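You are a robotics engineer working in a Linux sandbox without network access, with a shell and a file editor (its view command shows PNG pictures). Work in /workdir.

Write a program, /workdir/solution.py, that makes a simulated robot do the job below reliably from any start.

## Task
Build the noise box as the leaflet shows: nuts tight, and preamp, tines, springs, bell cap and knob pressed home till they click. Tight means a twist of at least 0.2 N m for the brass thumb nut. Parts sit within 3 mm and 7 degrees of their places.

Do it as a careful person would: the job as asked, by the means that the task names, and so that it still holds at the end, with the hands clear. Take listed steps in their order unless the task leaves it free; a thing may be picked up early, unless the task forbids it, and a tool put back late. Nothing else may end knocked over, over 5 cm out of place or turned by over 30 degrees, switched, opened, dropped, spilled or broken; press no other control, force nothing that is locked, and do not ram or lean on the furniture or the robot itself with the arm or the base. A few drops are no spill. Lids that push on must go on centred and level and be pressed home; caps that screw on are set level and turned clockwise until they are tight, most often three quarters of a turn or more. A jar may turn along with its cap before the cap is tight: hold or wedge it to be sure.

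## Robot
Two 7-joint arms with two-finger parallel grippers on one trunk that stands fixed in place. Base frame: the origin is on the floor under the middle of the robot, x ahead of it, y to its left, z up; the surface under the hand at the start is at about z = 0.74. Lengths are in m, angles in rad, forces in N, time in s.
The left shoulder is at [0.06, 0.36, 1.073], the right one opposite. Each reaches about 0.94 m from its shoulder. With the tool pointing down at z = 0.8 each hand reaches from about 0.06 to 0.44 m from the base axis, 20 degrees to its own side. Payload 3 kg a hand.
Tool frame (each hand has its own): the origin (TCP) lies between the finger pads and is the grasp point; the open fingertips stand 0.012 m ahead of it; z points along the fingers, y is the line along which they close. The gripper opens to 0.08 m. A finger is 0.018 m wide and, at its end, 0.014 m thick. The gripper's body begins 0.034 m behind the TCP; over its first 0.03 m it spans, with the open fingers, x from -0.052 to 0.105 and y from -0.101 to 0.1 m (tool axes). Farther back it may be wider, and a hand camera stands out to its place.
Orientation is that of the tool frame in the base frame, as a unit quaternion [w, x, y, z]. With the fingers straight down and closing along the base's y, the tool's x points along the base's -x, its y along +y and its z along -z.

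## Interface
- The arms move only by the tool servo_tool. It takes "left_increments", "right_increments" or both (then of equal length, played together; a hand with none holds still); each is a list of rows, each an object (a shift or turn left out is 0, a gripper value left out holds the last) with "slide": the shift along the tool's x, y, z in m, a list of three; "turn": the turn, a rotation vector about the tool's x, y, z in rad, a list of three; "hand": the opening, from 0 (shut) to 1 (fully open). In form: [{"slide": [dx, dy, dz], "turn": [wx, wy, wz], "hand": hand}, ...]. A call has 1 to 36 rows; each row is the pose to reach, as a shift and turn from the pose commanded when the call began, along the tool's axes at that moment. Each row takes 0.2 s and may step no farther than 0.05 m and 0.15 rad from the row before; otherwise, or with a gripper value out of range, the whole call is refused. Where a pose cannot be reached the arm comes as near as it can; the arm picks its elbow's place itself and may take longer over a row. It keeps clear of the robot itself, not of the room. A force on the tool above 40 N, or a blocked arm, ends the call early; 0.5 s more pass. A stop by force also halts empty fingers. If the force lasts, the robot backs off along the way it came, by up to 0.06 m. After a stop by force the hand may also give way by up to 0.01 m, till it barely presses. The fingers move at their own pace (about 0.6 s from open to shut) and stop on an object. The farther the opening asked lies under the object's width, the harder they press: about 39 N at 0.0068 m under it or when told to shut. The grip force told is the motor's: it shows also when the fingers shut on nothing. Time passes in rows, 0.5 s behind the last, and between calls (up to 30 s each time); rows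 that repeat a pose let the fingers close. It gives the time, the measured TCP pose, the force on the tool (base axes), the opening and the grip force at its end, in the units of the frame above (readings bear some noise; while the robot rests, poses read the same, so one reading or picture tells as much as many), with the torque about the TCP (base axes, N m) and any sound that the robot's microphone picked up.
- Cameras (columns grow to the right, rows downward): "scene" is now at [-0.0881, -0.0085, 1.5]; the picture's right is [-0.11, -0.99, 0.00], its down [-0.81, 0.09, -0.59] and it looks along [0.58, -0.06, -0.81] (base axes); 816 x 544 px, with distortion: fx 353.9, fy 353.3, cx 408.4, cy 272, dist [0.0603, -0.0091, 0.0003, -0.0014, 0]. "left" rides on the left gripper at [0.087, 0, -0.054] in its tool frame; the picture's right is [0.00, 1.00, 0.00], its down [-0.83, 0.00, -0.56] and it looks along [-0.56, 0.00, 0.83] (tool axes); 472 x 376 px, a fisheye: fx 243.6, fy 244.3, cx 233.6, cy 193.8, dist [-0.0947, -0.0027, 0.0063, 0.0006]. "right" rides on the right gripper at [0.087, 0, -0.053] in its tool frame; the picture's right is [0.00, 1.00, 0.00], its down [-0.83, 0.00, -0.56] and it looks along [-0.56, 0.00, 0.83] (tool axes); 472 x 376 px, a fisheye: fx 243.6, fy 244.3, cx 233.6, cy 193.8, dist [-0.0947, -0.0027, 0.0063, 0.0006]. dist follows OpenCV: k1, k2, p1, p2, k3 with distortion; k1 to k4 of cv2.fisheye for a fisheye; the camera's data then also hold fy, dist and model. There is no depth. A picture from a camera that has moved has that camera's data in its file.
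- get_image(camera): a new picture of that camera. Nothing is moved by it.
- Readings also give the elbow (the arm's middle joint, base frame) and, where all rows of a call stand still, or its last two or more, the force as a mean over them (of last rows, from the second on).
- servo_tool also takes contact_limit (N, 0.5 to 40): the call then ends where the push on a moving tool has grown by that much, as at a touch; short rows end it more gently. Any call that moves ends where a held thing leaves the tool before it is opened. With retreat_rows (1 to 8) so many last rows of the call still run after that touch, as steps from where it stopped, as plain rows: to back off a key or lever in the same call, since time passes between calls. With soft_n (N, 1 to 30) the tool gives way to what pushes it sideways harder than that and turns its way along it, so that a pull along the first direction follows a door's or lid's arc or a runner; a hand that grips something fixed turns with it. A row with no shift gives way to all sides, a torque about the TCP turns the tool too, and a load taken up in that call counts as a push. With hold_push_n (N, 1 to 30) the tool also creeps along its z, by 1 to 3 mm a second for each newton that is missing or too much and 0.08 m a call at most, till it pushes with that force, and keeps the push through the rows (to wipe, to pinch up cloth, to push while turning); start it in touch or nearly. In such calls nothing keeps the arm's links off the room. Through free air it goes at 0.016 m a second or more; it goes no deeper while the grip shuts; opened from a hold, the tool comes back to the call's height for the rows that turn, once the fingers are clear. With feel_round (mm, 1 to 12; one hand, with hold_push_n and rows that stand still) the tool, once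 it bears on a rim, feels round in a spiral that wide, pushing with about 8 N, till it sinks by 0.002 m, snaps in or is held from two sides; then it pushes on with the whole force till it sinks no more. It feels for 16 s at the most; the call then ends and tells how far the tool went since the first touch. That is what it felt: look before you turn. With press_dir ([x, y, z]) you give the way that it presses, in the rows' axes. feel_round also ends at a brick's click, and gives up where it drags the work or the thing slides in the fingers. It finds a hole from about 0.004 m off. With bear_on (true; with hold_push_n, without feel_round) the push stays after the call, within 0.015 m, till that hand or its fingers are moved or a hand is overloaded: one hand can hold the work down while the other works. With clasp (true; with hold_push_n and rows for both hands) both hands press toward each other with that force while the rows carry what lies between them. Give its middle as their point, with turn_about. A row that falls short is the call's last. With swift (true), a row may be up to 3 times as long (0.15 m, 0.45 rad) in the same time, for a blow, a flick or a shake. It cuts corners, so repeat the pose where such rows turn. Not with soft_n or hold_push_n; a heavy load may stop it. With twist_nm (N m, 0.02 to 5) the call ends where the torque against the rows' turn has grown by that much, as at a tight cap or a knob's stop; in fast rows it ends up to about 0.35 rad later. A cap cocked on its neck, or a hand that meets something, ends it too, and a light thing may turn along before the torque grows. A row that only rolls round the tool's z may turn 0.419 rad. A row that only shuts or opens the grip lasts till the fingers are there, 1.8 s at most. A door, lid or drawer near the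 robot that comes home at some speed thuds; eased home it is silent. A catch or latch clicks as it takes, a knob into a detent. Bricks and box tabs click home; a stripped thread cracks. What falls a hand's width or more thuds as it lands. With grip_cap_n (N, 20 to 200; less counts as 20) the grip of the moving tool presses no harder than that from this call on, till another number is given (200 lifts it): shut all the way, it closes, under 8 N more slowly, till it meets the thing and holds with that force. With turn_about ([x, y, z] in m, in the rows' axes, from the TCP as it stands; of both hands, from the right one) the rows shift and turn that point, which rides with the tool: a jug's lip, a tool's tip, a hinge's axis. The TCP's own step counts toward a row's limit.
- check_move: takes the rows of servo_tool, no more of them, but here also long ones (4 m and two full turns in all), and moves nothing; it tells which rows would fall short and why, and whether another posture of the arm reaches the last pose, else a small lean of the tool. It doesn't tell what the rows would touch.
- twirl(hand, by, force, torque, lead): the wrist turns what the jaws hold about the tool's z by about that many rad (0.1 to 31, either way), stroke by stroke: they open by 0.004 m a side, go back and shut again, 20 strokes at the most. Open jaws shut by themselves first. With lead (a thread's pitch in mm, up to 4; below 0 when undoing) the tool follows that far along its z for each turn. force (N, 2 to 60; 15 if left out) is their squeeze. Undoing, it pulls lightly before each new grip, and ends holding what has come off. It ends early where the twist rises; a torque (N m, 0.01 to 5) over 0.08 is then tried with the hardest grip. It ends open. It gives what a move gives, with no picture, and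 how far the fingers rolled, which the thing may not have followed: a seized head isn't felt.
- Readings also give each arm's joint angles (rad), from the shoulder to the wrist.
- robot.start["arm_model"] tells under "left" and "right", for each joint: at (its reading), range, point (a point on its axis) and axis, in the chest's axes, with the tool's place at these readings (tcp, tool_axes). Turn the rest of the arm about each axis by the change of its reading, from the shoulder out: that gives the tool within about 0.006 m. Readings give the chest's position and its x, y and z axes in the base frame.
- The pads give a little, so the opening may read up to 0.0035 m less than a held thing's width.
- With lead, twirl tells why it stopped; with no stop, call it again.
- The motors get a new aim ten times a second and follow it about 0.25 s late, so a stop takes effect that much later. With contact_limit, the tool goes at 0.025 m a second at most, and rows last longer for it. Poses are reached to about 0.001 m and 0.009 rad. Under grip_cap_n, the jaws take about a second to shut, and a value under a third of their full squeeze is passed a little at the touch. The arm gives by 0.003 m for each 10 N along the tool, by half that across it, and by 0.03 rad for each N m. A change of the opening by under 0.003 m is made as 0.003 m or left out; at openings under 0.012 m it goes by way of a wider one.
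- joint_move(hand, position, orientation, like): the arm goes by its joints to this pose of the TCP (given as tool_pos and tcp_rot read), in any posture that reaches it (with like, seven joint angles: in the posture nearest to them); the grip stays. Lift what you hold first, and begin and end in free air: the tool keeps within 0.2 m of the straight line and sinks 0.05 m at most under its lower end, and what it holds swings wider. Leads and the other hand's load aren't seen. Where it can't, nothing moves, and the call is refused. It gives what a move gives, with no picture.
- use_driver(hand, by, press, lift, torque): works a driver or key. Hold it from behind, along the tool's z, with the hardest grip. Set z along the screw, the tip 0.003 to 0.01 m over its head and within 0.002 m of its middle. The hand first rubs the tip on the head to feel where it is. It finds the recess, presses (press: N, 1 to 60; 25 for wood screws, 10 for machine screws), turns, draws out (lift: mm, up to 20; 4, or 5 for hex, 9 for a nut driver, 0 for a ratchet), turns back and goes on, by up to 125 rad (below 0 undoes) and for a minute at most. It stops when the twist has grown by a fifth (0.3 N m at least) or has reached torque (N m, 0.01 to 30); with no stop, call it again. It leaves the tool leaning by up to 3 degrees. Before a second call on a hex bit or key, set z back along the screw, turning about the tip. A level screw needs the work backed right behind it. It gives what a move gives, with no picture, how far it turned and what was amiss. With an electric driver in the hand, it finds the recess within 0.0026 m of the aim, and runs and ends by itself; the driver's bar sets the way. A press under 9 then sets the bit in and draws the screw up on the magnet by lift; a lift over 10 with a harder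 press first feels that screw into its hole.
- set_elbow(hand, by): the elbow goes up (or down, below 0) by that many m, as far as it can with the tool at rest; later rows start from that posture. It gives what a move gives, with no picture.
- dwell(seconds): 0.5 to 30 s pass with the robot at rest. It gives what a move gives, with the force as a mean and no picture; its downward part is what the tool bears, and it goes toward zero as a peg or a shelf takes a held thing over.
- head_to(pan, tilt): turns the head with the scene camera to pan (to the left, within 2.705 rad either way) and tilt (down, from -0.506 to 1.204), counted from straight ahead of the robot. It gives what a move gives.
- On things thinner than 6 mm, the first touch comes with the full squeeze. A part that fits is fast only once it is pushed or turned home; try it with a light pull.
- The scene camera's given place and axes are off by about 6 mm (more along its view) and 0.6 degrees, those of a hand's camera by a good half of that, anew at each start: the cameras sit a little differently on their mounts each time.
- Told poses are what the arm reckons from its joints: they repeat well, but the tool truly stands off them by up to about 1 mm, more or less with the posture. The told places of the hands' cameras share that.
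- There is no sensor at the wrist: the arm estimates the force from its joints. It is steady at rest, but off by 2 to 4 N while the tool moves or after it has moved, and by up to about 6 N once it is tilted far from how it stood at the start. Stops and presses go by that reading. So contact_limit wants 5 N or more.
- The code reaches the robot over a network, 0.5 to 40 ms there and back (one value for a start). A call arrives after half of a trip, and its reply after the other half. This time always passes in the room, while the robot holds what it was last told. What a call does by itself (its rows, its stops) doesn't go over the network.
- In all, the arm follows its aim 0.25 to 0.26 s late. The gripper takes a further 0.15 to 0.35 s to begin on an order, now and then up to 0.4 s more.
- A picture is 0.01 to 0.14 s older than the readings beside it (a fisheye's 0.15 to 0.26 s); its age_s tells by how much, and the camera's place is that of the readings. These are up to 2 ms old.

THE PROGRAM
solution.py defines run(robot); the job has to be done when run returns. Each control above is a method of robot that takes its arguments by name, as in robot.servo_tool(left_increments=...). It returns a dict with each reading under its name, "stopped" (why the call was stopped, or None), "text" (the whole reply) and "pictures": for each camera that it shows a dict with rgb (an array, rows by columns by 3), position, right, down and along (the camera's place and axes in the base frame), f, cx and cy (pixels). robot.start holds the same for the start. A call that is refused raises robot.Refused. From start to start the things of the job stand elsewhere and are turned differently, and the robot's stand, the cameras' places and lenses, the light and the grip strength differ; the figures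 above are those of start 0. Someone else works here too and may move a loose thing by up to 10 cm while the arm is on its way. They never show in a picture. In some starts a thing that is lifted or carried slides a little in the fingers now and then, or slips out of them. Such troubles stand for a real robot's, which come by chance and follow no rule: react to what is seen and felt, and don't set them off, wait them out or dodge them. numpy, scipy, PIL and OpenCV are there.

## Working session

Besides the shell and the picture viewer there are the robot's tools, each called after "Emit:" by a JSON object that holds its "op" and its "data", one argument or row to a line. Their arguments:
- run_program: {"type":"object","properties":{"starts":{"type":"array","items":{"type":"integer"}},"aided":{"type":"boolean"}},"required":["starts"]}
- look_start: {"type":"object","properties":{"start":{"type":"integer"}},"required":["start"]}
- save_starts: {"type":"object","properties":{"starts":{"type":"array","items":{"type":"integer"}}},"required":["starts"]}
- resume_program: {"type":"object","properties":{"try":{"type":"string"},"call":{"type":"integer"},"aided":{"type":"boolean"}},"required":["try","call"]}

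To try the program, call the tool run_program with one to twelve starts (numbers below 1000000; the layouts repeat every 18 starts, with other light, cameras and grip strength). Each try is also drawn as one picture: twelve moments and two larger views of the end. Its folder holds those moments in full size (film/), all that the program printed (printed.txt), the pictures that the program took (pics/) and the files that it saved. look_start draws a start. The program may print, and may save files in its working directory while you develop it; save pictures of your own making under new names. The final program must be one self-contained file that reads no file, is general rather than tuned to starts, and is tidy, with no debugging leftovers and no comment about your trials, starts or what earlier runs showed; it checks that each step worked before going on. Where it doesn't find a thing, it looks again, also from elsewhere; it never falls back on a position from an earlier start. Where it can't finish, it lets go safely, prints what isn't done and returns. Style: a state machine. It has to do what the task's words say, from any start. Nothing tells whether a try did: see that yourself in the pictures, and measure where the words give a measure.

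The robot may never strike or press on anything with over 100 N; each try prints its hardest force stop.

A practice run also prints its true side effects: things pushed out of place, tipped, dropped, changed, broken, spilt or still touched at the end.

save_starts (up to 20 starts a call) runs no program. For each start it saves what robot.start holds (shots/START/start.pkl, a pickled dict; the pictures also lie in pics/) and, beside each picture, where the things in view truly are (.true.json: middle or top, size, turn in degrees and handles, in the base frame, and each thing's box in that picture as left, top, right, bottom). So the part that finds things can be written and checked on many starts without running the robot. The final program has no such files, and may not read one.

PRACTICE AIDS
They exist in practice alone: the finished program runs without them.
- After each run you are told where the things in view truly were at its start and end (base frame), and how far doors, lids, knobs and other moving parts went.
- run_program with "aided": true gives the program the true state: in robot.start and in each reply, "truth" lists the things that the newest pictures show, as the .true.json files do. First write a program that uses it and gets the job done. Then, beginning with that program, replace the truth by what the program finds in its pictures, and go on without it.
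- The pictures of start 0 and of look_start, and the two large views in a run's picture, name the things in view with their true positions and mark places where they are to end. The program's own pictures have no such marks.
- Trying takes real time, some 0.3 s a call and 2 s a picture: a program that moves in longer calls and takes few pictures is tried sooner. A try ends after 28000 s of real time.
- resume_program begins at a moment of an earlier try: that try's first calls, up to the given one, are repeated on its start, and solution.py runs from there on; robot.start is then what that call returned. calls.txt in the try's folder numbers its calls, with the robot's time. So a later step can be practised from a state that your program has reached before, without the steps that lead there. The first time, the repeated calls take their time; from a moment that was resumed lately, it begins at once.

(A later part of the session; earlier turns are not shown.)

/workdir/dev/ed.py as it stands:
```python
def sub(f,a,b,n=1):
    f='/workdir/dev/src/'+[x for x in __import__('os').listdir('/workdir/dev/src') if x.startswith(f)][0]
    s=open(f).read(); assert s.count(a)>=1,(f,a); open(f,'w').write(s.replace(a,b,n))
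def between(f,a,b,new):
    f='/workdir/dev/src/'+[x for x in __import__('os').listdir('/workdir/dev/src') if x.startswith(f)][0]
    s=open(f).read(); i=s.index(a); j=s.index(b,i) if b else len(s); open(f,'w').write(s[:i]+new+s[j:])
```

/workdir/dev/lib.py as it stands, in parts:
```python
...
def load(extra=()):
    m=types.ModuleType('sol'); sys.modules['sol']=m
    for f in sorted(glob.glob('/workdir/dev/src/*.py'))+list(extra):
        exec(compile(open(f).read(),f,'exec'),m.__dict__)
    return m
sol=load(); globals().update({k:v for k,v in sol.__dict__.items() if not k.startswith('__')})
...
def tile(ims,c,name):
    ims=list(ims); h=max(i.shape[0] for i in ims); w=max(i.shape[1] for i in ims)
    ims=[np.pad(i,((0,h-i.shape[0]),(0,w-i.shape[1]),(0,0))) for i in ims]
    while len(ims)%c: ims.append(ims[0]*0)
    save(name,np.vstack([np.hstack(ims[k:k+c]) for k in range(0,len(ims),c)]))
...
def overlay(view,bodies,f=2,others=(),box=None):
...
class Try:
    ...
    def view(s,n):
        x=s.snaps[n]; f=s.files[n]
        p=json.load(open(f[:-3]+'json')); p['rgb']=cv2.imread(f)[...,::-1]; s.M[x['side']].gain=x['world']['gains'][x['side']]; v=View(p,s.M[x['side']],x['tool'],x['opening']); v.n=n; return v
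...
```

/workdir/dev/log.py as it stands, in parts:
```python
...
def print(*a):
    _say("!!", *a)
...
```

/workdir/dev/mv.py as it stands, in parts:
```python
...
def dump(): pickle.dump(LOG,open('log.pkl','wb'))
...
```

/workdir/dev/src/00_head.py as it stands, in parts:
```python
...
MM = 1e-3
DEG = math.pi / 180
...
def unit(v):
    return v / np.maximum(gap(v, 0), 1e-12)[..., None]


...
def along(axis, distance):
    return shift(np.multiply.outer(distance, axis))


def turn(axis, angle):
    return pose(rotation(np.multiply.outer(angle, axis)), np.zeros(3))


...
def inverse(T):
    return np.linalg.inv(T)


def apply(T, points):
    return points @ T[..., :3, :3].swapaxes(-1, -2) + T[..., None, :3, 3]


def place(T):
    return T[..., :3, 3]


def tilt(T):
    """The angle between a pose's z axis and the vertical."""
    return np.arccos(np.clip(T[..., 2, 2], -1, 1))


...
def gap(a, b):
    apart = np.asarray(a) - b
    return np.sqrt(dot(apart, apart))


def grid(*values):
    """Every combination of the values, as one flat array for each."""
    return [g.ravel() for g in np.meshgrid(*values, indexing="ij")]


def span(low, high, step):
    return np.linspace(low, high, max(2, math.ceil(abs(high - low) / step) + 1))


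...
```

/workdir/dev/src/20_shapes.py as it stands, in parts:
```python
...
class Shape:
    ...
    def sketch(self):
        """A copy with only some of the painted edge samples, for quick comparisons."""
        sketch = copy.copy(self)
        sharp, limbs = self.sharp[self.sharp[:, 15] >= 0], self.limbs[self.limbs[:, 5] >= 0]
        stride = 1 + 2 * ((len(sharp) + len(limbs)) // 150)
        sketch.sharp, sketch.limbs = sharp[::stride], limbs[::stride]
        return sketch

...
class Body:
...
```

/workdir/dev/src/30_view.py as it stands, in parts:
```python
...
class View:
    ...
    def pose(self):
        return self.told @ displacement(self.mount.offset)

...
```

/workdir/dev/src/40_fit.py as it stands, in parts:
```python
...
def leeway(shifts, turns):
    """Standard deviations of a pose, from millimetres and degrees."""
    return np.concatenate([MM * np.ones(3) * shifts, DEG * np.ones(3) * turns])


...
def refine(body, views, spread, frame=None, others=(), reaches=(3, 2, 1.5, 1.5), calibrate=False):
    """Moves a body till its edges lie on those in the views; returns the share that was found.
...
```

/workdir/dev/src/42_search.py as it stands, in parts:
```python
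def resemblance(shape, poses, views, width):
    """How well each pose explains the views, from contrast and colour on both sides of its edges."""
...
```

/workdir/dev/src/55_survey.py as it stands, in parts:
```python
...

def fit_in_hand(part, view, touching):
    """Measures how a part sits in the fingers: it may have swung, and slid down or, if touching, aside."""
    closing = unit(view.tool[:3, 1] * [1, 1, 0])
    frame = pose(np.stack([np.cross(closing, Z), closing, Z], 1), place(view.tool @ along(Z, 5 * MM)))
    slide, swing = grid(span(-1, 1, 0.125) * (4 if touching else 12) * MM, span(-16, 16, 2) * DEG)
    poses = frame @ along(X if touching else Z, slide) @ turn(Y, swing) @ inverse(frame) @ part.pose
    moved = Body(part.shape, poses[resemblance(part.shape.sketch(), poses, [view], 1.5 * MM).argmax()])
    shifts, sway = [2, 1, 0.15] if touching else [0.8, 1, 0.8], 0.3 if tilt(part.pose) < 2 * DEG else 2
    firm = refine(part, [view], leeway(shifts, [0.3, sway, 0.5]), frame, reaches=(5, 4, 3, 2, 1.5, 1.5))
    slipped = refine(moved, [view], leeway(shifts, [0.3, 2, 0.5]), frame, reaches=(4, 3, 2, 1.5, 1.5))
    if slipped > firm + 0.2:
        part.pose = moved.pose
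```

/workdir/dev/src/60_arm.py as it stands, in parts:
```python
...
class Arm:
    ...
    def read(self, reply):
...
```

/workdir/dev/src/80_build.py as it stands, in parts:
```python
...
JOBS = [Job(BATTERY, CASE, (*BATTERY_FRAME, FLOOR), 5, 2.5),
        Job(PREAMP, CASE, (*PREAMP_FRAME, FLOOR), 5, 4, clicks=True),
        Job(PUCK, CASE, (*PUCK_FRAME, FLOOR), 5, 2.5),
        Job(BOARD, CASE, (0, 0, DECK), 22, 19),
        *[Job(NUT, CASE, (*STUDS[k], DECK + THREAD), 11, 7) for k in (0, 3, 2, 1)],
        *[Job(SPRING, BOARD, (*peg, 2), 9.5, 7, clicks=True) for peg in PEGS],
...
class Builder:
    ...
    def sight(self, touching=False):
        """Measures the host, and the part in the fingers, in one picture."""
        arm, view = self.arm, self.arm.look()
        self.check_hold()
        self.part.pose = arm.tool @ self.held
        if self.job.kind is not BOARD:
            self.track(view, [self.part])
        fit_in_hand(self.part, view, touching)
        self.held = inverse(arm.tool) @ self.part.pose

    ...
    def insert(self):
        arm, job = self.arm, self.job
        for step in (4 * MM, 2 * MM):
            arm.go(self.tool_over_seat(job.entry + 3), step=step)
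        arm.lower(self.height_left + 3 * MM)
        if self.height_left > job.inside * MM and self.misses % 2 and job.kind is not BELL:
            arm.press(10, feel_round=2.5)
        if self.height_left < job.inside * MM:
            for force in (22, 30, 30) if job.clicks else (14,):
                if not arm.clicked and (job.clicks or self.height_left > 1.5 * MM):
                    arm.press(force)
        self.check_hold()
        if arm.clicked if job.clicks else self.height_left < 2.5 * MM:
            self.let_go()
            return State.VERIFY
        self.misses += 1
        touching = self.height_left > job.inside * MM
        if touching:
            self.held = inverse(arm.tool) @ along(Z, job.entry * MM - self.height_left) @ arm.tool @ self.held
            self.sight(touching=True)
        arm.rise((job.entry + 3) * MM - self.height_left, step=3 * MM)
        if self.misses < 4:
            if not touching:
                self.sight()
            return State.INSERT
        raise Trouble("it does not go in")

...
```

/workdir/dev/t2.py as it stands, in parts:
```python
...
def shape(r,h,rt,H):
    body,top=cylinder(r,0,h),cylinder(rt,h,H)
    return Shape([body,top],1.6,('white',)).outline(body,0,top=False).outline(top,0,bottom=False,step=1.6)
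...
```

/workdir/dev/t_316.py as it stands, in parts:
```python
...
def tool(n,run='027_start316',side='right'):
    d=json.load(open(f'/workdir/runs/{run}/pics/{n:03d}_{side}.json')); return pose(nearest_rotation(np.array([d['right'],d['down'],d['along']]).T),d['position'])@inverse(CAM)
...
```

```bash
cd /workdir; export OMP_NUM_THREADS=1 OPENBLAS_NUM_THREADS=1; cp dev/src/55_survey.py tmp/55_v1.py; python - <<'E'
import sys; sys.path.insert(0,'dev')
from ed import *
between('55','def fit_in_hand(',None,'''def fit_in_hand(part, view, touching, margin):
    """Measures how a part sits in the fingers: it may have swung, and slid down or, if touching, aside.

    A pose far from the expected one is believed only if it fits better by the margin.
    """
    closing = unit(view.tool[:3, 1] * [1, 1, 0])
    frame = pose(np.stack([np.cross(closing, Z), closing, Z], 1), place(view.tool @ along(Z, 5 * MM)))
    slide, swing = grid(span(-9, 9, 0.75) if touching else span(-21, 12, 1.5), span(-16, 16, 2))
    poses = frame @ along(X if touching else Z, slide * MM) @ turn(Y, swing * DEG) @ inverse(frame) @ part.pose
    out_of_grip = apply(inverse(view.tool) @ poses, part.shape.tips)[..., 2].min(1) > 14 * MM
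    merit = resemblance(part.shape.sketch(), poses, [view], 1.5 * MM) - 0.004 * np.abs(swing) - out_of_grip
    moved = Body(part.shape, poses[merit.argmax()])
    shifts, sway = [2, 1, 0.15] if touching else [0.8, 1, 0.8], 0.3 if tilt(part.pose) < 2 * DEG else 2
    firm = refine(part, [view], leeway(shifts, [0.3, sway, 0.5]), frame, reaches=(5, 4, 3, 2, 1.5, 1.5))
    slipped = refine(moved, [view], leeway(shifts, [0.3, 2, 0.5]), frame, reaches=(4, 3, 2, 1.5, 1.5))
    if slipped > firm + margin:
        part.pose = moved.pose
    return firm, slipped
''')
sub('80','fit_in_hand(self.part, view, touching)','fit_in_hand(self.part, view, touching, 0.2 if self.misses < 2 else 0.0)')
sub('80','feel_round=2.5)','feel_round=min(2 + self.misses / 2, 5.5))')
E
cat > dev/t_hand.py <<'E'
from lib import *
src=open('/workdir/tmp/55_v1.py').read(); G=dict(sol.__dict__); exec(src[src.index('def fit_in_hand'):],G); old=G['fit_in_hand']
import collections; N=collections.Counter(); RO=collections.Counter(); RN=collections.Counter()
for name in sys.argv[1:]:
    t=Try(name); prev=None
    for n,x in t.snaps.items():
        if x['state'] in ('ALIGN','INSERT') and n in t.files and x['held'] is not None:
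            k=JOBS[x['job']].kind; v=t.view(n); P=x['tool']@x['held']; touch=x['state']=='INSERT'; key=k.name.split()[-1]
            a,b=Body(k.shape,P),Body(k.shape,P); old(a,v,touch); r=fit_in_hand(b,v,touch,.2)
            d=gap(place(a.pose),place(b.pose))/MM
            if d>.8: print(name,n,key,x['state'],'differs %.1f'%d,'old',((place(a.pose)-place(P))/MM).round(1),'%.0f'%(tilt(a.pose)/DEG),'new',((place(b.pose)-place(P))/MM).round(1),'%.0f'%(tilt(b.pose)/DEG),np.round(r,2),flush=True)
            if not touch and prev!='ALIGN' and key in ('tine','spring') and n%3==0:
                for s in (8,16):
                    Q=along(Z,s*MM)@a.pose; c,e=Body(k.shape,Q),Body(k.shape,Q); old(c,v,False); fit_in_hand(e,v,False,.2)
                    N[key,s]+=1; RO[key,s]+=gap(place(c.pose),place(a.pose))<2.5*MM; RN[key,s]+=gap(place(e.pose),place(a.pose))<2.5*MM
        prev=x['state']
print({k:(int(RO[k]),int(RN[k]),N[k]) for k in N})
E
(timeout 500 python dev/t_hand.py $(cd runs; ls -d 025*) > tmp/h1.txt 2>&1 &  timeout 500 python dev/t_hand.py $(cd runs; ls -d 024*) > tmp/h2.txt 2>&1; wait); cat tmp/h1.txt tmp/h2.txt
```

```text
025_start290 1016 tine INSERT differs 5.5 old [ 6.7 -4.5 -0.3] 6 new [ 2.3 -1.2  0. ] 0 [0.28 0.38]
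025_start293 528 spring ALIGN differs 21.7 old [0.  0.  0.2] 0 new [  0.7   0.9 -21.5] 1 [0.31 0.58]
025_start304 346 nut INSERT differs 1.1 old [ 0.  -0.8 -0. ] 0 new [ 0.2 -1.9 -0.1] 4 [0.43 0.67]
025_start304 881 tine ALIGN differs 13.2 old [  0.2   1.3 -12.8] 3 new [-0.4 -0.3  0.3] 0 [0.49 0.67]
025_start304 947 knob INSERT differs 2.0 old [-1.6 -0.9 -0.1] 8 new [-2.9 -2.4 -0.1] 7 [0.15 0.36]
{('tine', 8): (7, 10, 24), ('tine', 16): (0, 15, 24), ('spring', 8): (2, 2, 11), ('spring', 16): (0, 2, 11)}
024_start271 622 spring ALIGN differs 21.0 old [-1.   0.4  0.1] 0 new [  0.   -0.7 -20.8] 1 [0.37 0.73]
024_start272 774 tine ALIGN differs 3.7 old [  0.3   2.3 -12.3] 2 new [  0.9   5.2 -14.4] 4 [0.38 0.6 ]
024_start272 1215 cap INSERT differs 5.6 old [0.1 0.5 0. ] 0 new [ 5. -2. -0.] 6 [0.21 0.42]
024_start276 904 cap ALIGN differs 1.0 old [ 0.4  0.  -0.2] 0 new [ 1.4  0.1 -0.4] 3 [0.63 0.89]
{('spring', 8): (1, 4, 7), ('spring', 16): (0, 3, 7), ('tine', 8): (11, 12, 22), ('tine', 16): (0, 14, 22)}
```

```bash
cd /workdir; for p in "025_start293 528" "024_start271 622" "025_start304 881" "024_start272 774" "025_start290 1016"; do set -- $p; echo "--- $p"; awk -v n=$2 '$1>=n-1 && $1<=n+24' runs/$1/log.txt | grep -vE "track|servo" | cut -c1-120 | head -9; done
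export OMP_NUM_THREADS=1; cat > dev/t_hand2.py <<'E'
from lib import *
ims=[]
for name,n in (('025_start293',528),('024_start271',622),('025_start304',881),('024_start272',774),('025_start290',1016)):
    t=Try(name); x=t.snaps[n]; k=JOBS[x['job']].kind; v=t.view(n); P=x['tool']@x['held']; b=Body(k.shape,P); fit_in_hand(b,v,x['state']=='INSERT',-1)
    ims.append(np.vstack([overlay(v,[q],3,box=(b.centre,150)) for q in (Body(k.shape,P),b)]))
tile(ims,5,'a.png')
E
python dev/t_hand2.py
```

```text
--- 025_start293 528
 528    877     in hand (0.31,0.39) d(0.0,0.0,0.2) r(0.0,-0.0,-0.0) err(-0.5,0.1,20.9) t0/1
 528    877   INSERT
 531    881     lower 0.021  left 18.1 off(0.1,0.3) CLICK
 533    884   VERIFY
 533    884 == 9 spring
 533    884   LOCATE
 539    891     locate spring(242,31,29)t0 m1.85 err(1.0,0.7,0.5) t0/0 v [536, 539]
 539    891   PICK
 539    891     grasp right c0.1 w17 lean 0/0 at(-0,0,47) 
--- 024_start271 622
 622   1031     in hand (0.37,0.43) d(-0.9,0.4,0.1) r(0.0,0.1,-0.0) err(-1.0,-0.7,21.6) t0/0
 622   1031   INSERT
 625   1035     lower 0.0209  left 17.7 off(-0.2,0.9) CLICK
 627   1038   VERIFY
 627   1038 == 10 spring
 627   1038   LOCATE
 634   1046     locate spring(302,30,29)t0 m1.79 err(0.8,-0.3,0.4) t0/0 v [631, 634]
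 634   1046   PICK
 634   1046     grasp right c0.2 w17 lean 0/0 at(-0,0,47) 
--- 025_start304 881
 881   1382     in hand (0.49,0.69) d(-0.2,-0.1,-12.9) r(2.4,-0.8,0.0) 
 884   1384     in hand (0.71,0.71) d(-0.2,-0.0,-0.0) r(0.1,0.1,-0.0) 
 884   1384   INSERT
 887   1389     lower 0.021  left 4.7 off(-0.0,0.2) 
 889   1392     press 22  left -1.2 off(0.5,0.5) CLICK
 891   1395   VERIFY
 891   1395 == 17 bell
 891   1395   LOCATE
 900   1406     locate bell(123,-177,5)t13 m2.17 err(0.0,0.7,0.1) t13/13 v [896, 900]
--- 024_start272 774
 774   1226     in hand (0.38,0.67) d(0.1,1.0,-12.3) r(1.8,-0.3,0.0) err(-0.3,0.1,-1.5) t2/0
 777   1228     in hand (0.73,0.69) d(0.1,-0.2,-0.4) r(-0.0,0.1,0.0) err(-0.4,-0.3,-1.2) t0/1
 777   1228   INSERT
 780   1232     lower 0.0201  left 12.0 off(0.3,-0.3) 
 782   1233     in hand (0.57,0.60) d(-1.1,-2.0,-0.0) r(0.0,0.1,-0.0) err(-1.3,-1.3,1.1) t0/2
 783   1234   INSERT
 786   1239     lower 0.0203  left 4.6 off(0.3,0.3) 
 788   1241     press 22  left 2.4 off(1.5,1.8) 
 790   1244     press 30  left -6.9 off(0.4,1.4) 
--- 025_start290 1016
1016   1721     in hand (0.28,0.50) d(3.3,-2.1,-0.5) r(-3.2,-4.6,0.0) err(1.3,-1.1,0.4) t6/5
1017   1722   INSERT
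1020   1726     lower 0.0201  left 4.3 off(0.5,0.3) 
1022   1729     press 22  left -3.3 off(0.3,0.4) CLICK
1024   1732   VERIFY
1024   1732 == 15 blue tine
1024   1732   LOCATE
1031   1741     locate blue tine(330,113,40)t0 m2.15  v [1028, 1031]
1031   1741   PICK
```

View /workdir/tmp/a.png

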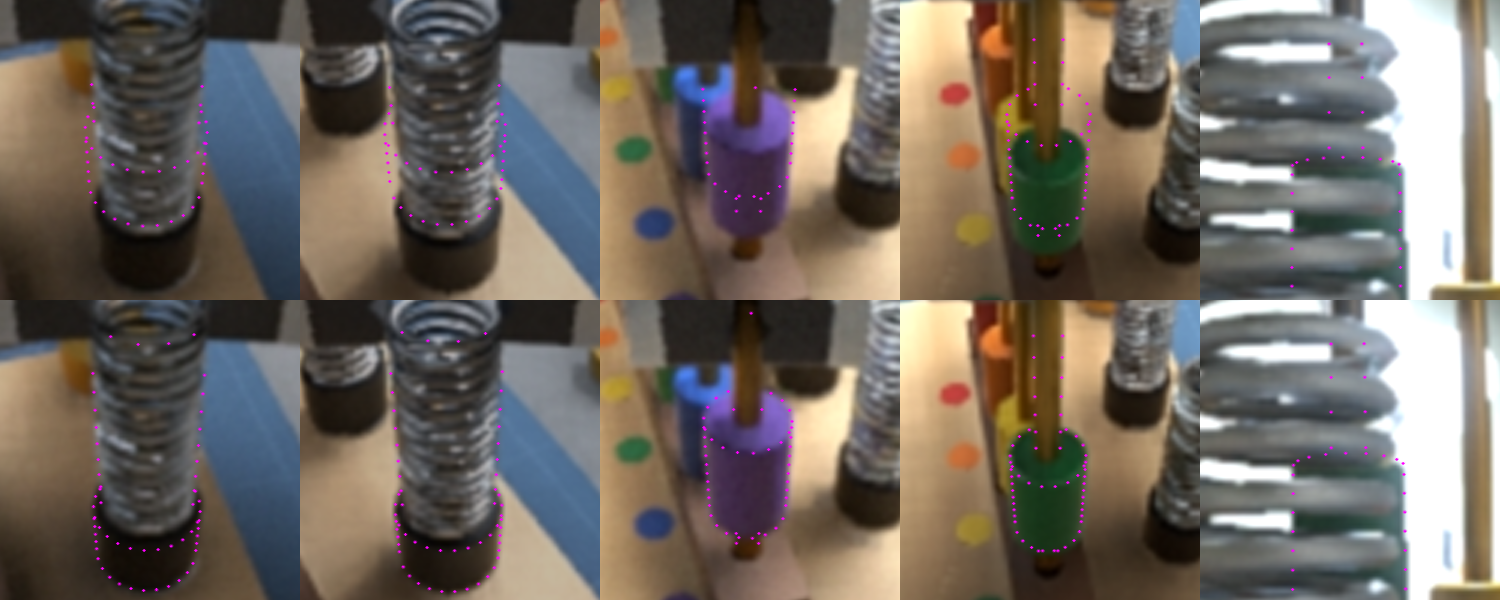

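```bash
cd /workdir; export OMP_NUM_THREADS=1 OPENBLAS_NUM_THREADS=1; cat > dev/t_hand3.py <<'E'
from lib import *
def both(part,view,touching):
    closing = unit(view.tool[:3, 1] * [1, 1, 0])
    frame = pose(np.stack([np.cross(closing, Z), closing, Z], 1), place(view.tool @ along(Z, 5 * MM)))
    slide, swing = grid(span(-9, 9, 0.75) if touching else span(-24, 12, 1.5), span(-16, 16, 2))
    poses = frame @ along(X if touching else Z, slide * MM) @ turn(Y, swing * DEG) @ inverse(frame) @ part.pose
    out_of_grip = apply(inverse(view.tool) @ poses, part.shape.tips)[..., 2].min(1) > 16 * MM
    merit = resemblance(part.shape.sketch(), poses, [view], 1.5 * MM) - 0.004 * np.abs(swing) - out_of_grip
    moved = Body(part.shape, poses[merit.argmax()])
    shifts, sway = [2, 1, 0.15] if touching else [0.8, 1, 0.8], 0.3 if tilt(part.pose) < 2 * DEG else 2
    firm = refine(part, [view], leeway(shifts, [0.3, sway, 0.5]), frame, reaches=(5, 4, 3, 2, 1.5, 1.5))
    slipped = refine(moved, [view], leeway(shifts, [0.3, 2, 0.5]), frame, reaches=(4, 3, 2, 1.5, 1.5))
    r=resemblance(part.shape.sketch(),np.array([part.pose,moved.pose]),[view],1.5*MM)
    return part.pose,moved.pose,firm,slipped,*r
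out=[]
for name in sys.argv[2:]:
    t=Try(name); prev=None
    for n,x in t.snaps.items():
        if x['state']=='ALIGN' and prev!='ALIGN' and n in t.files and x['held'] is not None:
            k=JOBS[x['job']].kind; v=t.view(n); P=x['tool']@x['held']; key=k.name.split()[-1]
            for s in (0,)+((5,9,16) if key in ('tine','spring') else (4,8)):
                out.append((name,n,key,s,P,*both(Body(k.shape,along(Z,s*MM)@P),v,False)))
        prev=x['state']
pickle.dump(out,open(f'/workdir/tmp/hand{sys.argv[1]}.pkl','wb'))
E
time (timeout 560 python dev/t_hand3.py 1 $(cd runs; ls -d 025*) > tmp/h1.txt 2>&1 &  timeout 560 python dev/t_hand3.py 2 $(cd runs; ls -d 024*) > tmp/h2.txt 2>&1; wait); cat tmp/h1.txt tmp/h2.txt; cat > dev/t_hand4.py <<'E'
from lib import *
D=pickle.load(open('/workdir/tmp/hand1.pkl','rb'))+pickle.load(open('/workdir/tmp/hand2.pkl','rb'))
print('unperturbed, alternative far from the firm fit:')
for name,n,key,s,P,A,B,f,sl,ra,rb in D:
    if s==0 and gap(place(A),place(B))>2*MM and sl+rb-f-ra>0.15: print('  ',name,n,key,((place(B)-place(P))/MM).round(1),'t%.0f'%(tilt(B)/DEG),'dshare %.2f dres %.2f'%(sl-f,rb-ra))
for key in sorted({d[2] for d in D}):
  for s in sorted({d[3] for d in D if d[2]==key and d[3]}):
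    E=[d for d in D if d[2]==key and d[3]==s]; G=[d for d in E if gap(place(d[6]),place(d[4]))<3*MM]; W=[d for d in E if gap(place(d[6]),place(d[4]))>=3*MM]
    ds=np.array([d[8]-d[7] for d in G]); dr=np.array([d[10]-d[9] for d in G])
    print(key,s,len(E),'firm ok',sum(gap(place(d[5]),place(d[4]))<3*MM for d in E),'found',len(G),'share>.2',(ds>.2).sum(),'sum>.3',(ds+dr>.3).sum(),'sum>.4',(ds+dr>.4).sum(),'wrong adopted',sum(d[8]-d[7]+d[10]-d[9]>.3 for d in W))
E
python dev/t_hand4.py
```

```text
unperturbed, alternative far from the firm fit:
   025_start289 916 knob [-3.6 -0.8  0.6] t14 dshare 0.04 dres 0.39
   025_start290 127 battery [ -1.7   0.1 -13.9] t9 dshare 0.14 dres 0.13
   025_start291 712 tine [ 1.1  5.8 -6.7] t3 dshare 0.17 dres 0.06
   025_start291 959 knob [-2.7 -1.3 -0.4] t12 dshare -0.09 dres 0.39
   025_start292 824 tine [ 1.   4.1 -2.5] t3 dshare 0.11 dres 0.06
   025_start292 877 tine [ 3.2 10.7 -6.1] t12 dshare 0.10 dres 0.12
   025_start292 929 knob [-2.7 -0.6 -0.5] t12 dshare 0.06 dres 0.44
   025_start293 151 preamp [ 0.1  0.2 -3.7] t3 dshare 0.55 dres 0.69
   025_start293 528 spring [  1.    1.7 -22.7] t2 dshare 0.29 dres 0.64
   025_start293 930 knob [-2.1 -2.4 -0.1] t11 dshare -0.11 dres 0.49
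   025_start295 772 spring [ 2.5  5.1 -4.6] t8 dshare 0.06 dres 0.10
   025_start295 878 tine [ 0.5  4.2 -2.3] t3 dshare 0.08 dres 0.07
   025_start295 938 tine [ 2.5 11.2 -7.6] t13 dshare -0.02 dres 0.17
   025_start299 801 tine [ 0.4  2.8 -1.5] t2 dshare 0.14 dres 0.03
   025_start299 908 knob [-2.6 -0.9  0.8] t11 dshare 0.04 dres 0.30
   025_start300 953 knob [-2.6 -1.7 -0.5] t13 dshare -0.18 dres 0.35
   025_start304 881 tine [  0.6   2.3 -13.6] t3 dshare 0.18 dres 0.51
   025_start304 939 knob [-2.5 -3.  -0.9] t15 dshare 0.21 dres 0.57
   025_start305 846 tine [ 0.6  3.9 -2.3] t3 dshare 0.18 dres 0.01
   025_start305 873 tine [ 0.5  4.4 -0.6] t4 dshare 0.11 dres 0.10
   025_start305 978 knob [-4.2 -1.1 -0.4] t16 dshare 0.00 dres 0.39
   024_start270 711 tine [ 4.  11.4 -6. ] t13 dshare 0.05 dres 0.19
   024_start271 442 nut [-3.9 -1.4 -2.1] t15 dshare -0.18 dres 0.42
   024_start271 622 spring [  1.    1.1 -24.2] t2 dshare 0.35 dres 0.54
   024_start271 753 tine [ 0.9  3.3 -2.2] t3 dshare 0.14 dres 0.06
   024_start271 878 knob [-3.3 -0.9 -0.4] t14 dshare -0.07 dres 0.37
   024_start272 193 soundboard [ 0.2  0.4 -6.5] t0 dshare 0.46 dres 0.47
   024_start272 774 tine [  0.9   5.2 -14.4] t4 dshare 0.22 dres 0.40
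   024_start276 773 tine [ 0.4  4.  -1.3] t4 dshare 0.09 dres 0.08
   024_start276 852 knob [-4.2 -0.  -2.1] t17 dshare 0.10 dres 0.54
   024_start278 808 tine [ 3.5 11.5 -6. ] t13 dshare 0.09 dres 0.12
   024_start278 864 knob [-2.7 -0.8 -0.6] t12 dshare -0.08 dres 0.43
   024_start280 729 tine [0.6 4.7 0.1] t3 dshare 0.12 dres 0.04
   024_start280 846 knob [-3.1 -0.6 -0.5] t13 dshare -0.11 dres 0.45
battery 4 20 firm ok 3 found 18 share>.2 14 sum>.3 15 sum>.4 15 wrong adopted 2
battery 8 20 firm ok 0 found 18 share>.2 17 sum>.3 18 sum>.4 18 wrong adopted 2
bell 4 19 firm ok 2 found 4 share>.2 3 sum>.3 3 sum>.4 3 wrong adopted 13
bell 8 19 firm ok 0 found 4 share>.2 2 sum>.3 4 sum>.4 2 wrong adopted 14
cap 4 18 firm ok 3 found 11 share>.2 7 sum>.3 7 sum>.4 5 wrong adopted 4
cap 8 18 firm ok 0 found 8 share>.2 6 sum>.3 7 sum>.4 7 wrong adopted 9
knob 4 19 firm ok 11 found 13 share>.2 5 sum>.3 8 sum>.4 8 wrong adopted 3
knob 8 19 firm ok 0 found 15 share>.2 7 sum>.3 15 sum>.4 15 wrong adopted 4
nut 4 79 firm ok 32 found 78 share>.2 47 sum>.3 49 sum>.4 48 wrong adopted 1
nut 8 79 firm ok 0 found 75 share>.2 74 sum>.3 75 sum>.4 75 wrong adopted 3
preamp 4 20 firm ok 8 found 17 share>.2 11 sum>.3 11 sum>.4 11 wrong adopted 1
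preamp 8 20 firm ok 0 found 16 share>.2 13 sum>.3 16 sum>.4 16 wrong adopted 4
puck 4 21 firm ok 8 found 21 share>.2 10 sum>.3 10 sum>.4 10 wrong adopted 0
puck 8 21 firm ok 0 found 21 share>.2 21 sum>.3 21 sum>.4 21 wrong adopted 0
soundboard 4 20 firm ok 14 found 19 share>.2 5 sum>.3 5 sum>.4 5 wrong adopted 1
soundboard 8 20 firm ok 0 found 19 share>.2 19 sum>.3 19 sum>.4 19 wrong adopted 1
spring 5 60 firm ok 0 found 35 share>.2 9 sum>.3 23 sum>.4 10 wrong adopted 10
spring 9 60 firm ok 0 found 35 share>.2 30 sum>.3 35 sum>.4 34 wrong adopted 25
spring 16 60 firm ok 0 found 37 share>.2 19 sum>.3 37 sum>.4 37 wrong adopted 23
tine 5 120 firm ok 0 found 68 share>.2 8 sum>.3 14 sum>.4 7 wrong adopted 23
tine 9 120 firm ok 0 found 68 share>.2 50 sum>.3 68 sum>.4 66 wrong adopted 51
tine 16 120 firm ok 0 found 76 share>.2 71 sum>.3 76 sum>.4 76 wrong adopted 44
real	0m41.719s
user	1m11.992s
sys	0m0.425s
```

```bash
cd /workdir; export OMP_NUM_THREADS=1 OPENBLAS_NUM_THREADS=1; cat > dev/t_hand5.py <<'E'
from lib import *
D=pickle.load(open('/workdir/tmp/hand1.pkl','rb'))+pickle.load(open('/workdir/tmp/hand2.pkl','rb'))
ims=[]
for name,n,key,s,P,A,B,f,sl,ra,rb in D:
    if key==sys.argv[1] and s==0 and len(ims)<7:
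        t=Try(name); v=t.view(n); k=JOBS[t.snaps[n]['job']].kind; c=Body(k.shape,P).centre; v.image=255*(v.image.clip(0,255)/255)**.6
        ims.append(np.vstack([overlay(v,q,3,box=(c,115)) for q in ([],[Body(k.shape,P)],[Body(k.shape,A)],[Body(k.shape,B)])]))
        print(name,n,'lean %.0f'%(180-tilt(v.tool)/DEG),(place(inverse(P)@v.tool)/MM).round(0),'%.2f %.2f %.2f %.2f'%(f,sl,ra,rb),'t%.0f'%(tilt(B)/DEG))
tile(ims,7,'a.png')
E
python dev/t_hand5.py knob; for s in 025_start289 025_start291 025_start292 025_start293; do echo "--- $s"; awk '/== 18/{p=1} /== 19/{p=0} p' runs/$s/log.txt | grep -E "grasp|in hand|lower|press|!!" | cut -c1-130 | tail -9; done
```

```text
025_start289 916 lean 20 [-0.  0. 19.] 0.40 0.44 0.93 1.32 t14
025_start290 1158 lean 20 [ 0. -0. 19.] 0.58 0.48 0.72 0.88 t15
025_start291 959 lean 20 [ 0. -0. 19.] 0.62 0.53 0.92 1.31 t12
025_start292 929 lean 20 [ 0. -0. 19.] 0.56 0.62 0.86 1.29 t12
025_start293 930 lean 20 [-3. -2. 19.] 0.61 0.50 0.97 1.46 t11
025_start295 1015 lean 20 [-0.  0. 19.] 0.63 0.71 1.03 1.07 t2
025_start299 908 lean 20 [-0.  0. 19.] 0.53 0.57 1.00 1.30 t11
--- 025_start289
 885   1378     grasp right c3.6 w24 lean 19/70 at(1,6,11) RELAY
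 904   1408     grasp right c1.3 w24 lean 20/20 at(0,0,19) 
 916   1423     in hand (0.40,0.44) d(0.4,-0.2,1.4) r(0.0,0.0,0.0) 
 919   1427     lower 0.0161  left 8.7 off(0.9,0.2) 
 921   1428     in hand (0.50,0.43) d(-2.1,-0.5,0.1) r(0.0,0.0,-0.0) 
 925   1431     lower 0.0153  left 9.9 off(-0.6,0.1) 
 926   1434     press 10 {'feel_round': 2.5} left 3.0 off(-0.7,0.1) 
 928   1437     press 22  left 1.8 off(-0.8,0.4) CLICK
--- 025_start291
 947   1478     grasp right c1.4 w24 lean 20/20 at(-0,0,19) 
 959   1496     in hand (0.62,0.53) d(-0.0,0.7,1.7) r(0.0,0.0,-0.0) 
 962   1500     lower 0.0163  left 9.8 off(0.2,0.7) 
 964   1501     in hand (0.50,0.51) d(-1.8,-1.1,0.1) r(0.0,-0.1,-0.0) 
 968   1506     lower 0.0158  left 10.2 off(-0.2,0.1) 
 969   1509     press 10 {'feel_round': 2.5} left 2.9 off(-0.7,0.3) 
 971   1511     press 22  left 1.6 off(-0.7,0.9) CLICK
--- 025_start292
 917   1491     grasp right c1.3 w24 lean 20/20 at(0,0,19) 
 929   1508     in hand (0.56,0.62) d(0.6,-0.2,1.5) r(-0.0,0.1,0.0) 
 932   1512     lower 0.016  left 2.7 off(0.6,0.0) 
 934   1515     press 22  left 1.3 off(1.0,-0.2) CLICK
--- 025_start293
 909   1396 !! knob, locate: it is not where it was
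 917   1406     grasp right c1.6 w24 lean 20/20 at(-3,-2,19) 
 930   1424     in hand (0.61,0.50) d(0.0,0.5,1.6) r(-0.0,0.1,0.0) 
 933   1426     in hand (0.58,0.51) d(0.1,0.0,-0.1) r(-0.1,0.1,-0.0) 
 936   1429     lower 0.0159  left 11.4 off(-0.1,0.0) 
 938   1430     in hand (0.58,0.49) d(0.5,-0.1,0.0) r(0.0,-0.0,-0.0) 
 942   1434     lower 0.0165  left 8.6 off(1.6,0.7) 
 943   1438     press 10 {'feel_round': 2.5} left 1.3 off(2.4,1.6) 
 945   1441     press 22  left -0.4 off(2.8,1.4) CLICK
```

View /workdir/tmp/a.png

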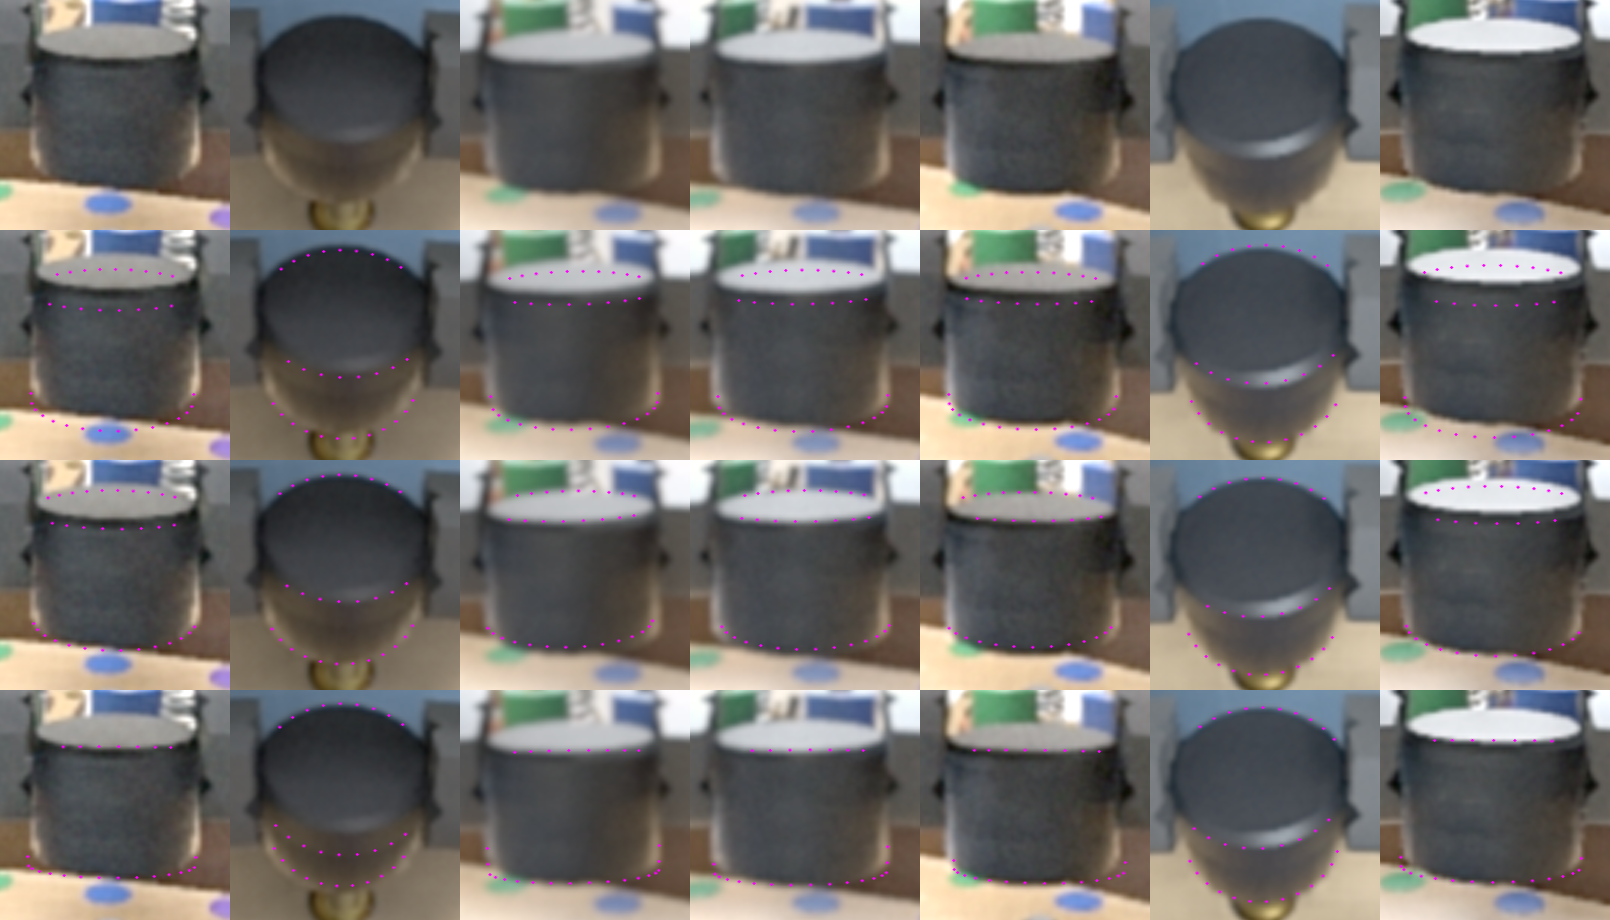

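```bash
cd /workdir; export OMP_NUM_THREADS=1 OPENBLAS_NUM_THREADS=1; sed -i 's/span(-24, 12, 1.5), span(-16, 16, 2))/span(-24, 12, 0.75), [0.0])/; s/slipped = refine(moved, \[view\], leeway(shifts, \[0.3, 2, 0.5\])/slipped = refine(moved, [view], leeway(shifts, [0.3, sway, 0.5])/' dev/t_hand3.py
(timeout 560 python dev/t_hand3.py 1 $(cd runs; ls -d 025*) > tmp/h1.txt 2>&1 &  timeout 560 python dev/t_hand3.py 2 $(cd runs; ls -d 024*) > tmp/h2.txt 2>&1; wait); cat tmp/h1.txt tmp/h2.txt; sed -i "s/sl+rb-f-ra>0.15/sl+rb-f-ra>0.05/; s/'sum>.4',(ds+dr>.4)/'sum>.15',(ds+dr>.15)/" dev/t_hand4.py; python dev/t_hand4.py
```

```text
unperturbed, alternative far from the firm fit:
   025_start289 837 tine [-0.   0.4  3.1] t0 dshare 0.14 dres 0.04
   025_start293 151 preamp [ 0.3 -0.8 -3.1] t0 dshare 0.38 dres 0.69
   025_start293 528 spring [  0.7   1.  -22. ] t0 dshare 0.26 dres 0.63
   025_start300 898 tine [-0.4  0.3  2.5] t0 dshare 0.13 dres -0.00
   025_start304 881 tine [ -0.5  -0.6 -10.6] t0 dshare 0.11 dres 0.50
   024_start271 622 spring [  0.6   0.4 -23.1] t0 dshare 0.34 dres 0.54
   024_start272 193 soundboard [ 0.2  0.4 -6.5] t0 dshare 0.46 dres 0.47
   024_start272 774 tine [ -0.2   0.7 -10.7] t0 dshare 0.22 dres 0.36
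   024_start276 852 knob [ 0.2  0.3 -2.3] t0 dshare 0.02 dres 0.30
   024_start278 782 tine [-0.5  0.3  3.3] t0 dshare 0.13 dres -0.06
battery 4 20 firm ok 3 found 20 share>.2 15 sum>.3 16 sum>.15 18 wrong adopted 0
battery 8 20 firm ok 0 found 19 share>.2 19 sum>.3 19 sum>.15 19 wrong adopted 1
bell 4 19 firm ok 2 found 18 share>.2 16 sum>.3 17 sum>.15 17 wrong adopted 1
bell 8 19 firm ok 0 found 18 share>.2 17 sum>.3 18 sum>.15 18 wrong adopted 1
cap 4 18 firm ok 3 found 14 share>.2 8 sum>.3 8 sum>.15 11 wrong adopted 2
cap 8 18 firm ok 0 found 9 share>.2 8 sum>.3 8 sum>.15 9 wrong adopted 7
knob 4 19 firm ok 11 found 17 share>.2 7 sum>.3 7 sum>.15 7 wrong adopted 2
knob 8 19 firm ok 0 found 17 share>.2 13 sum>.3 17 sum>.15 17 wrong adopted 2
nut 4 79 firm ok 32 found 79 share>.2 50 sum>.3 48 sum>.15 50 wrong adopted 0
nut 8 79 firm ok 0 found 79 share>.2 79 sum>.3 79 sum>.15 79 wrong adopted 0
preamp 4 20 firm ok 8 found 19 share>.2 11 sum>.3 11 sum>.15 14 wrong adopted 1
preamp 8 20 firm ok 0 found 19 share>.2 15 sum>.3 19 sum>.15 19 wrong adopted 1
puck 4 21 firm ok 8 found 19 share>.2 7 sum>.3 9 sum>.15 9 wrong adopted 0
puck 8 21 firm ok 0 found 19 share>.2 19 sum>.3 19 sum>.15 19 wrong adopted 2
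soundboard 4 20 firm ok 14 found 19 share>.2 5 sum>.3 5 sum>.15 5 wrong adopted 1
soundboard 8 20 firm ok 0 found 19 share>.2 19 sum>.3 19 sum>.15 19 wrong adopted 1
spring 5 60 firm ok 0 found 58 share>.2 27 sum>.3 38 sum>.15 57 wrong adopted 2
spring 9 60 firm ok 0 found 58 share>.2 55 sum>.3 58 sum>.15 58 wrong adopted 2
spring 16 60 firm ok 0 found 58 share>.2 33 sum>.3 58 sum>.15 58 wrong adopted 1
tine 5 120 firm ok 0 found 115 share>.2 14 sum>.3 22 sum>.15 62 wrong adopted 2
tine 9 120 firm ok 0 found 115 share>.2 72 sum>.3 115 sum>.15 115 wrong adopted 4
tine 16 120 firm ok 0 found 115 share>.2 101 sum>.3 115 sum>.15 115 wrong adopted 5
```

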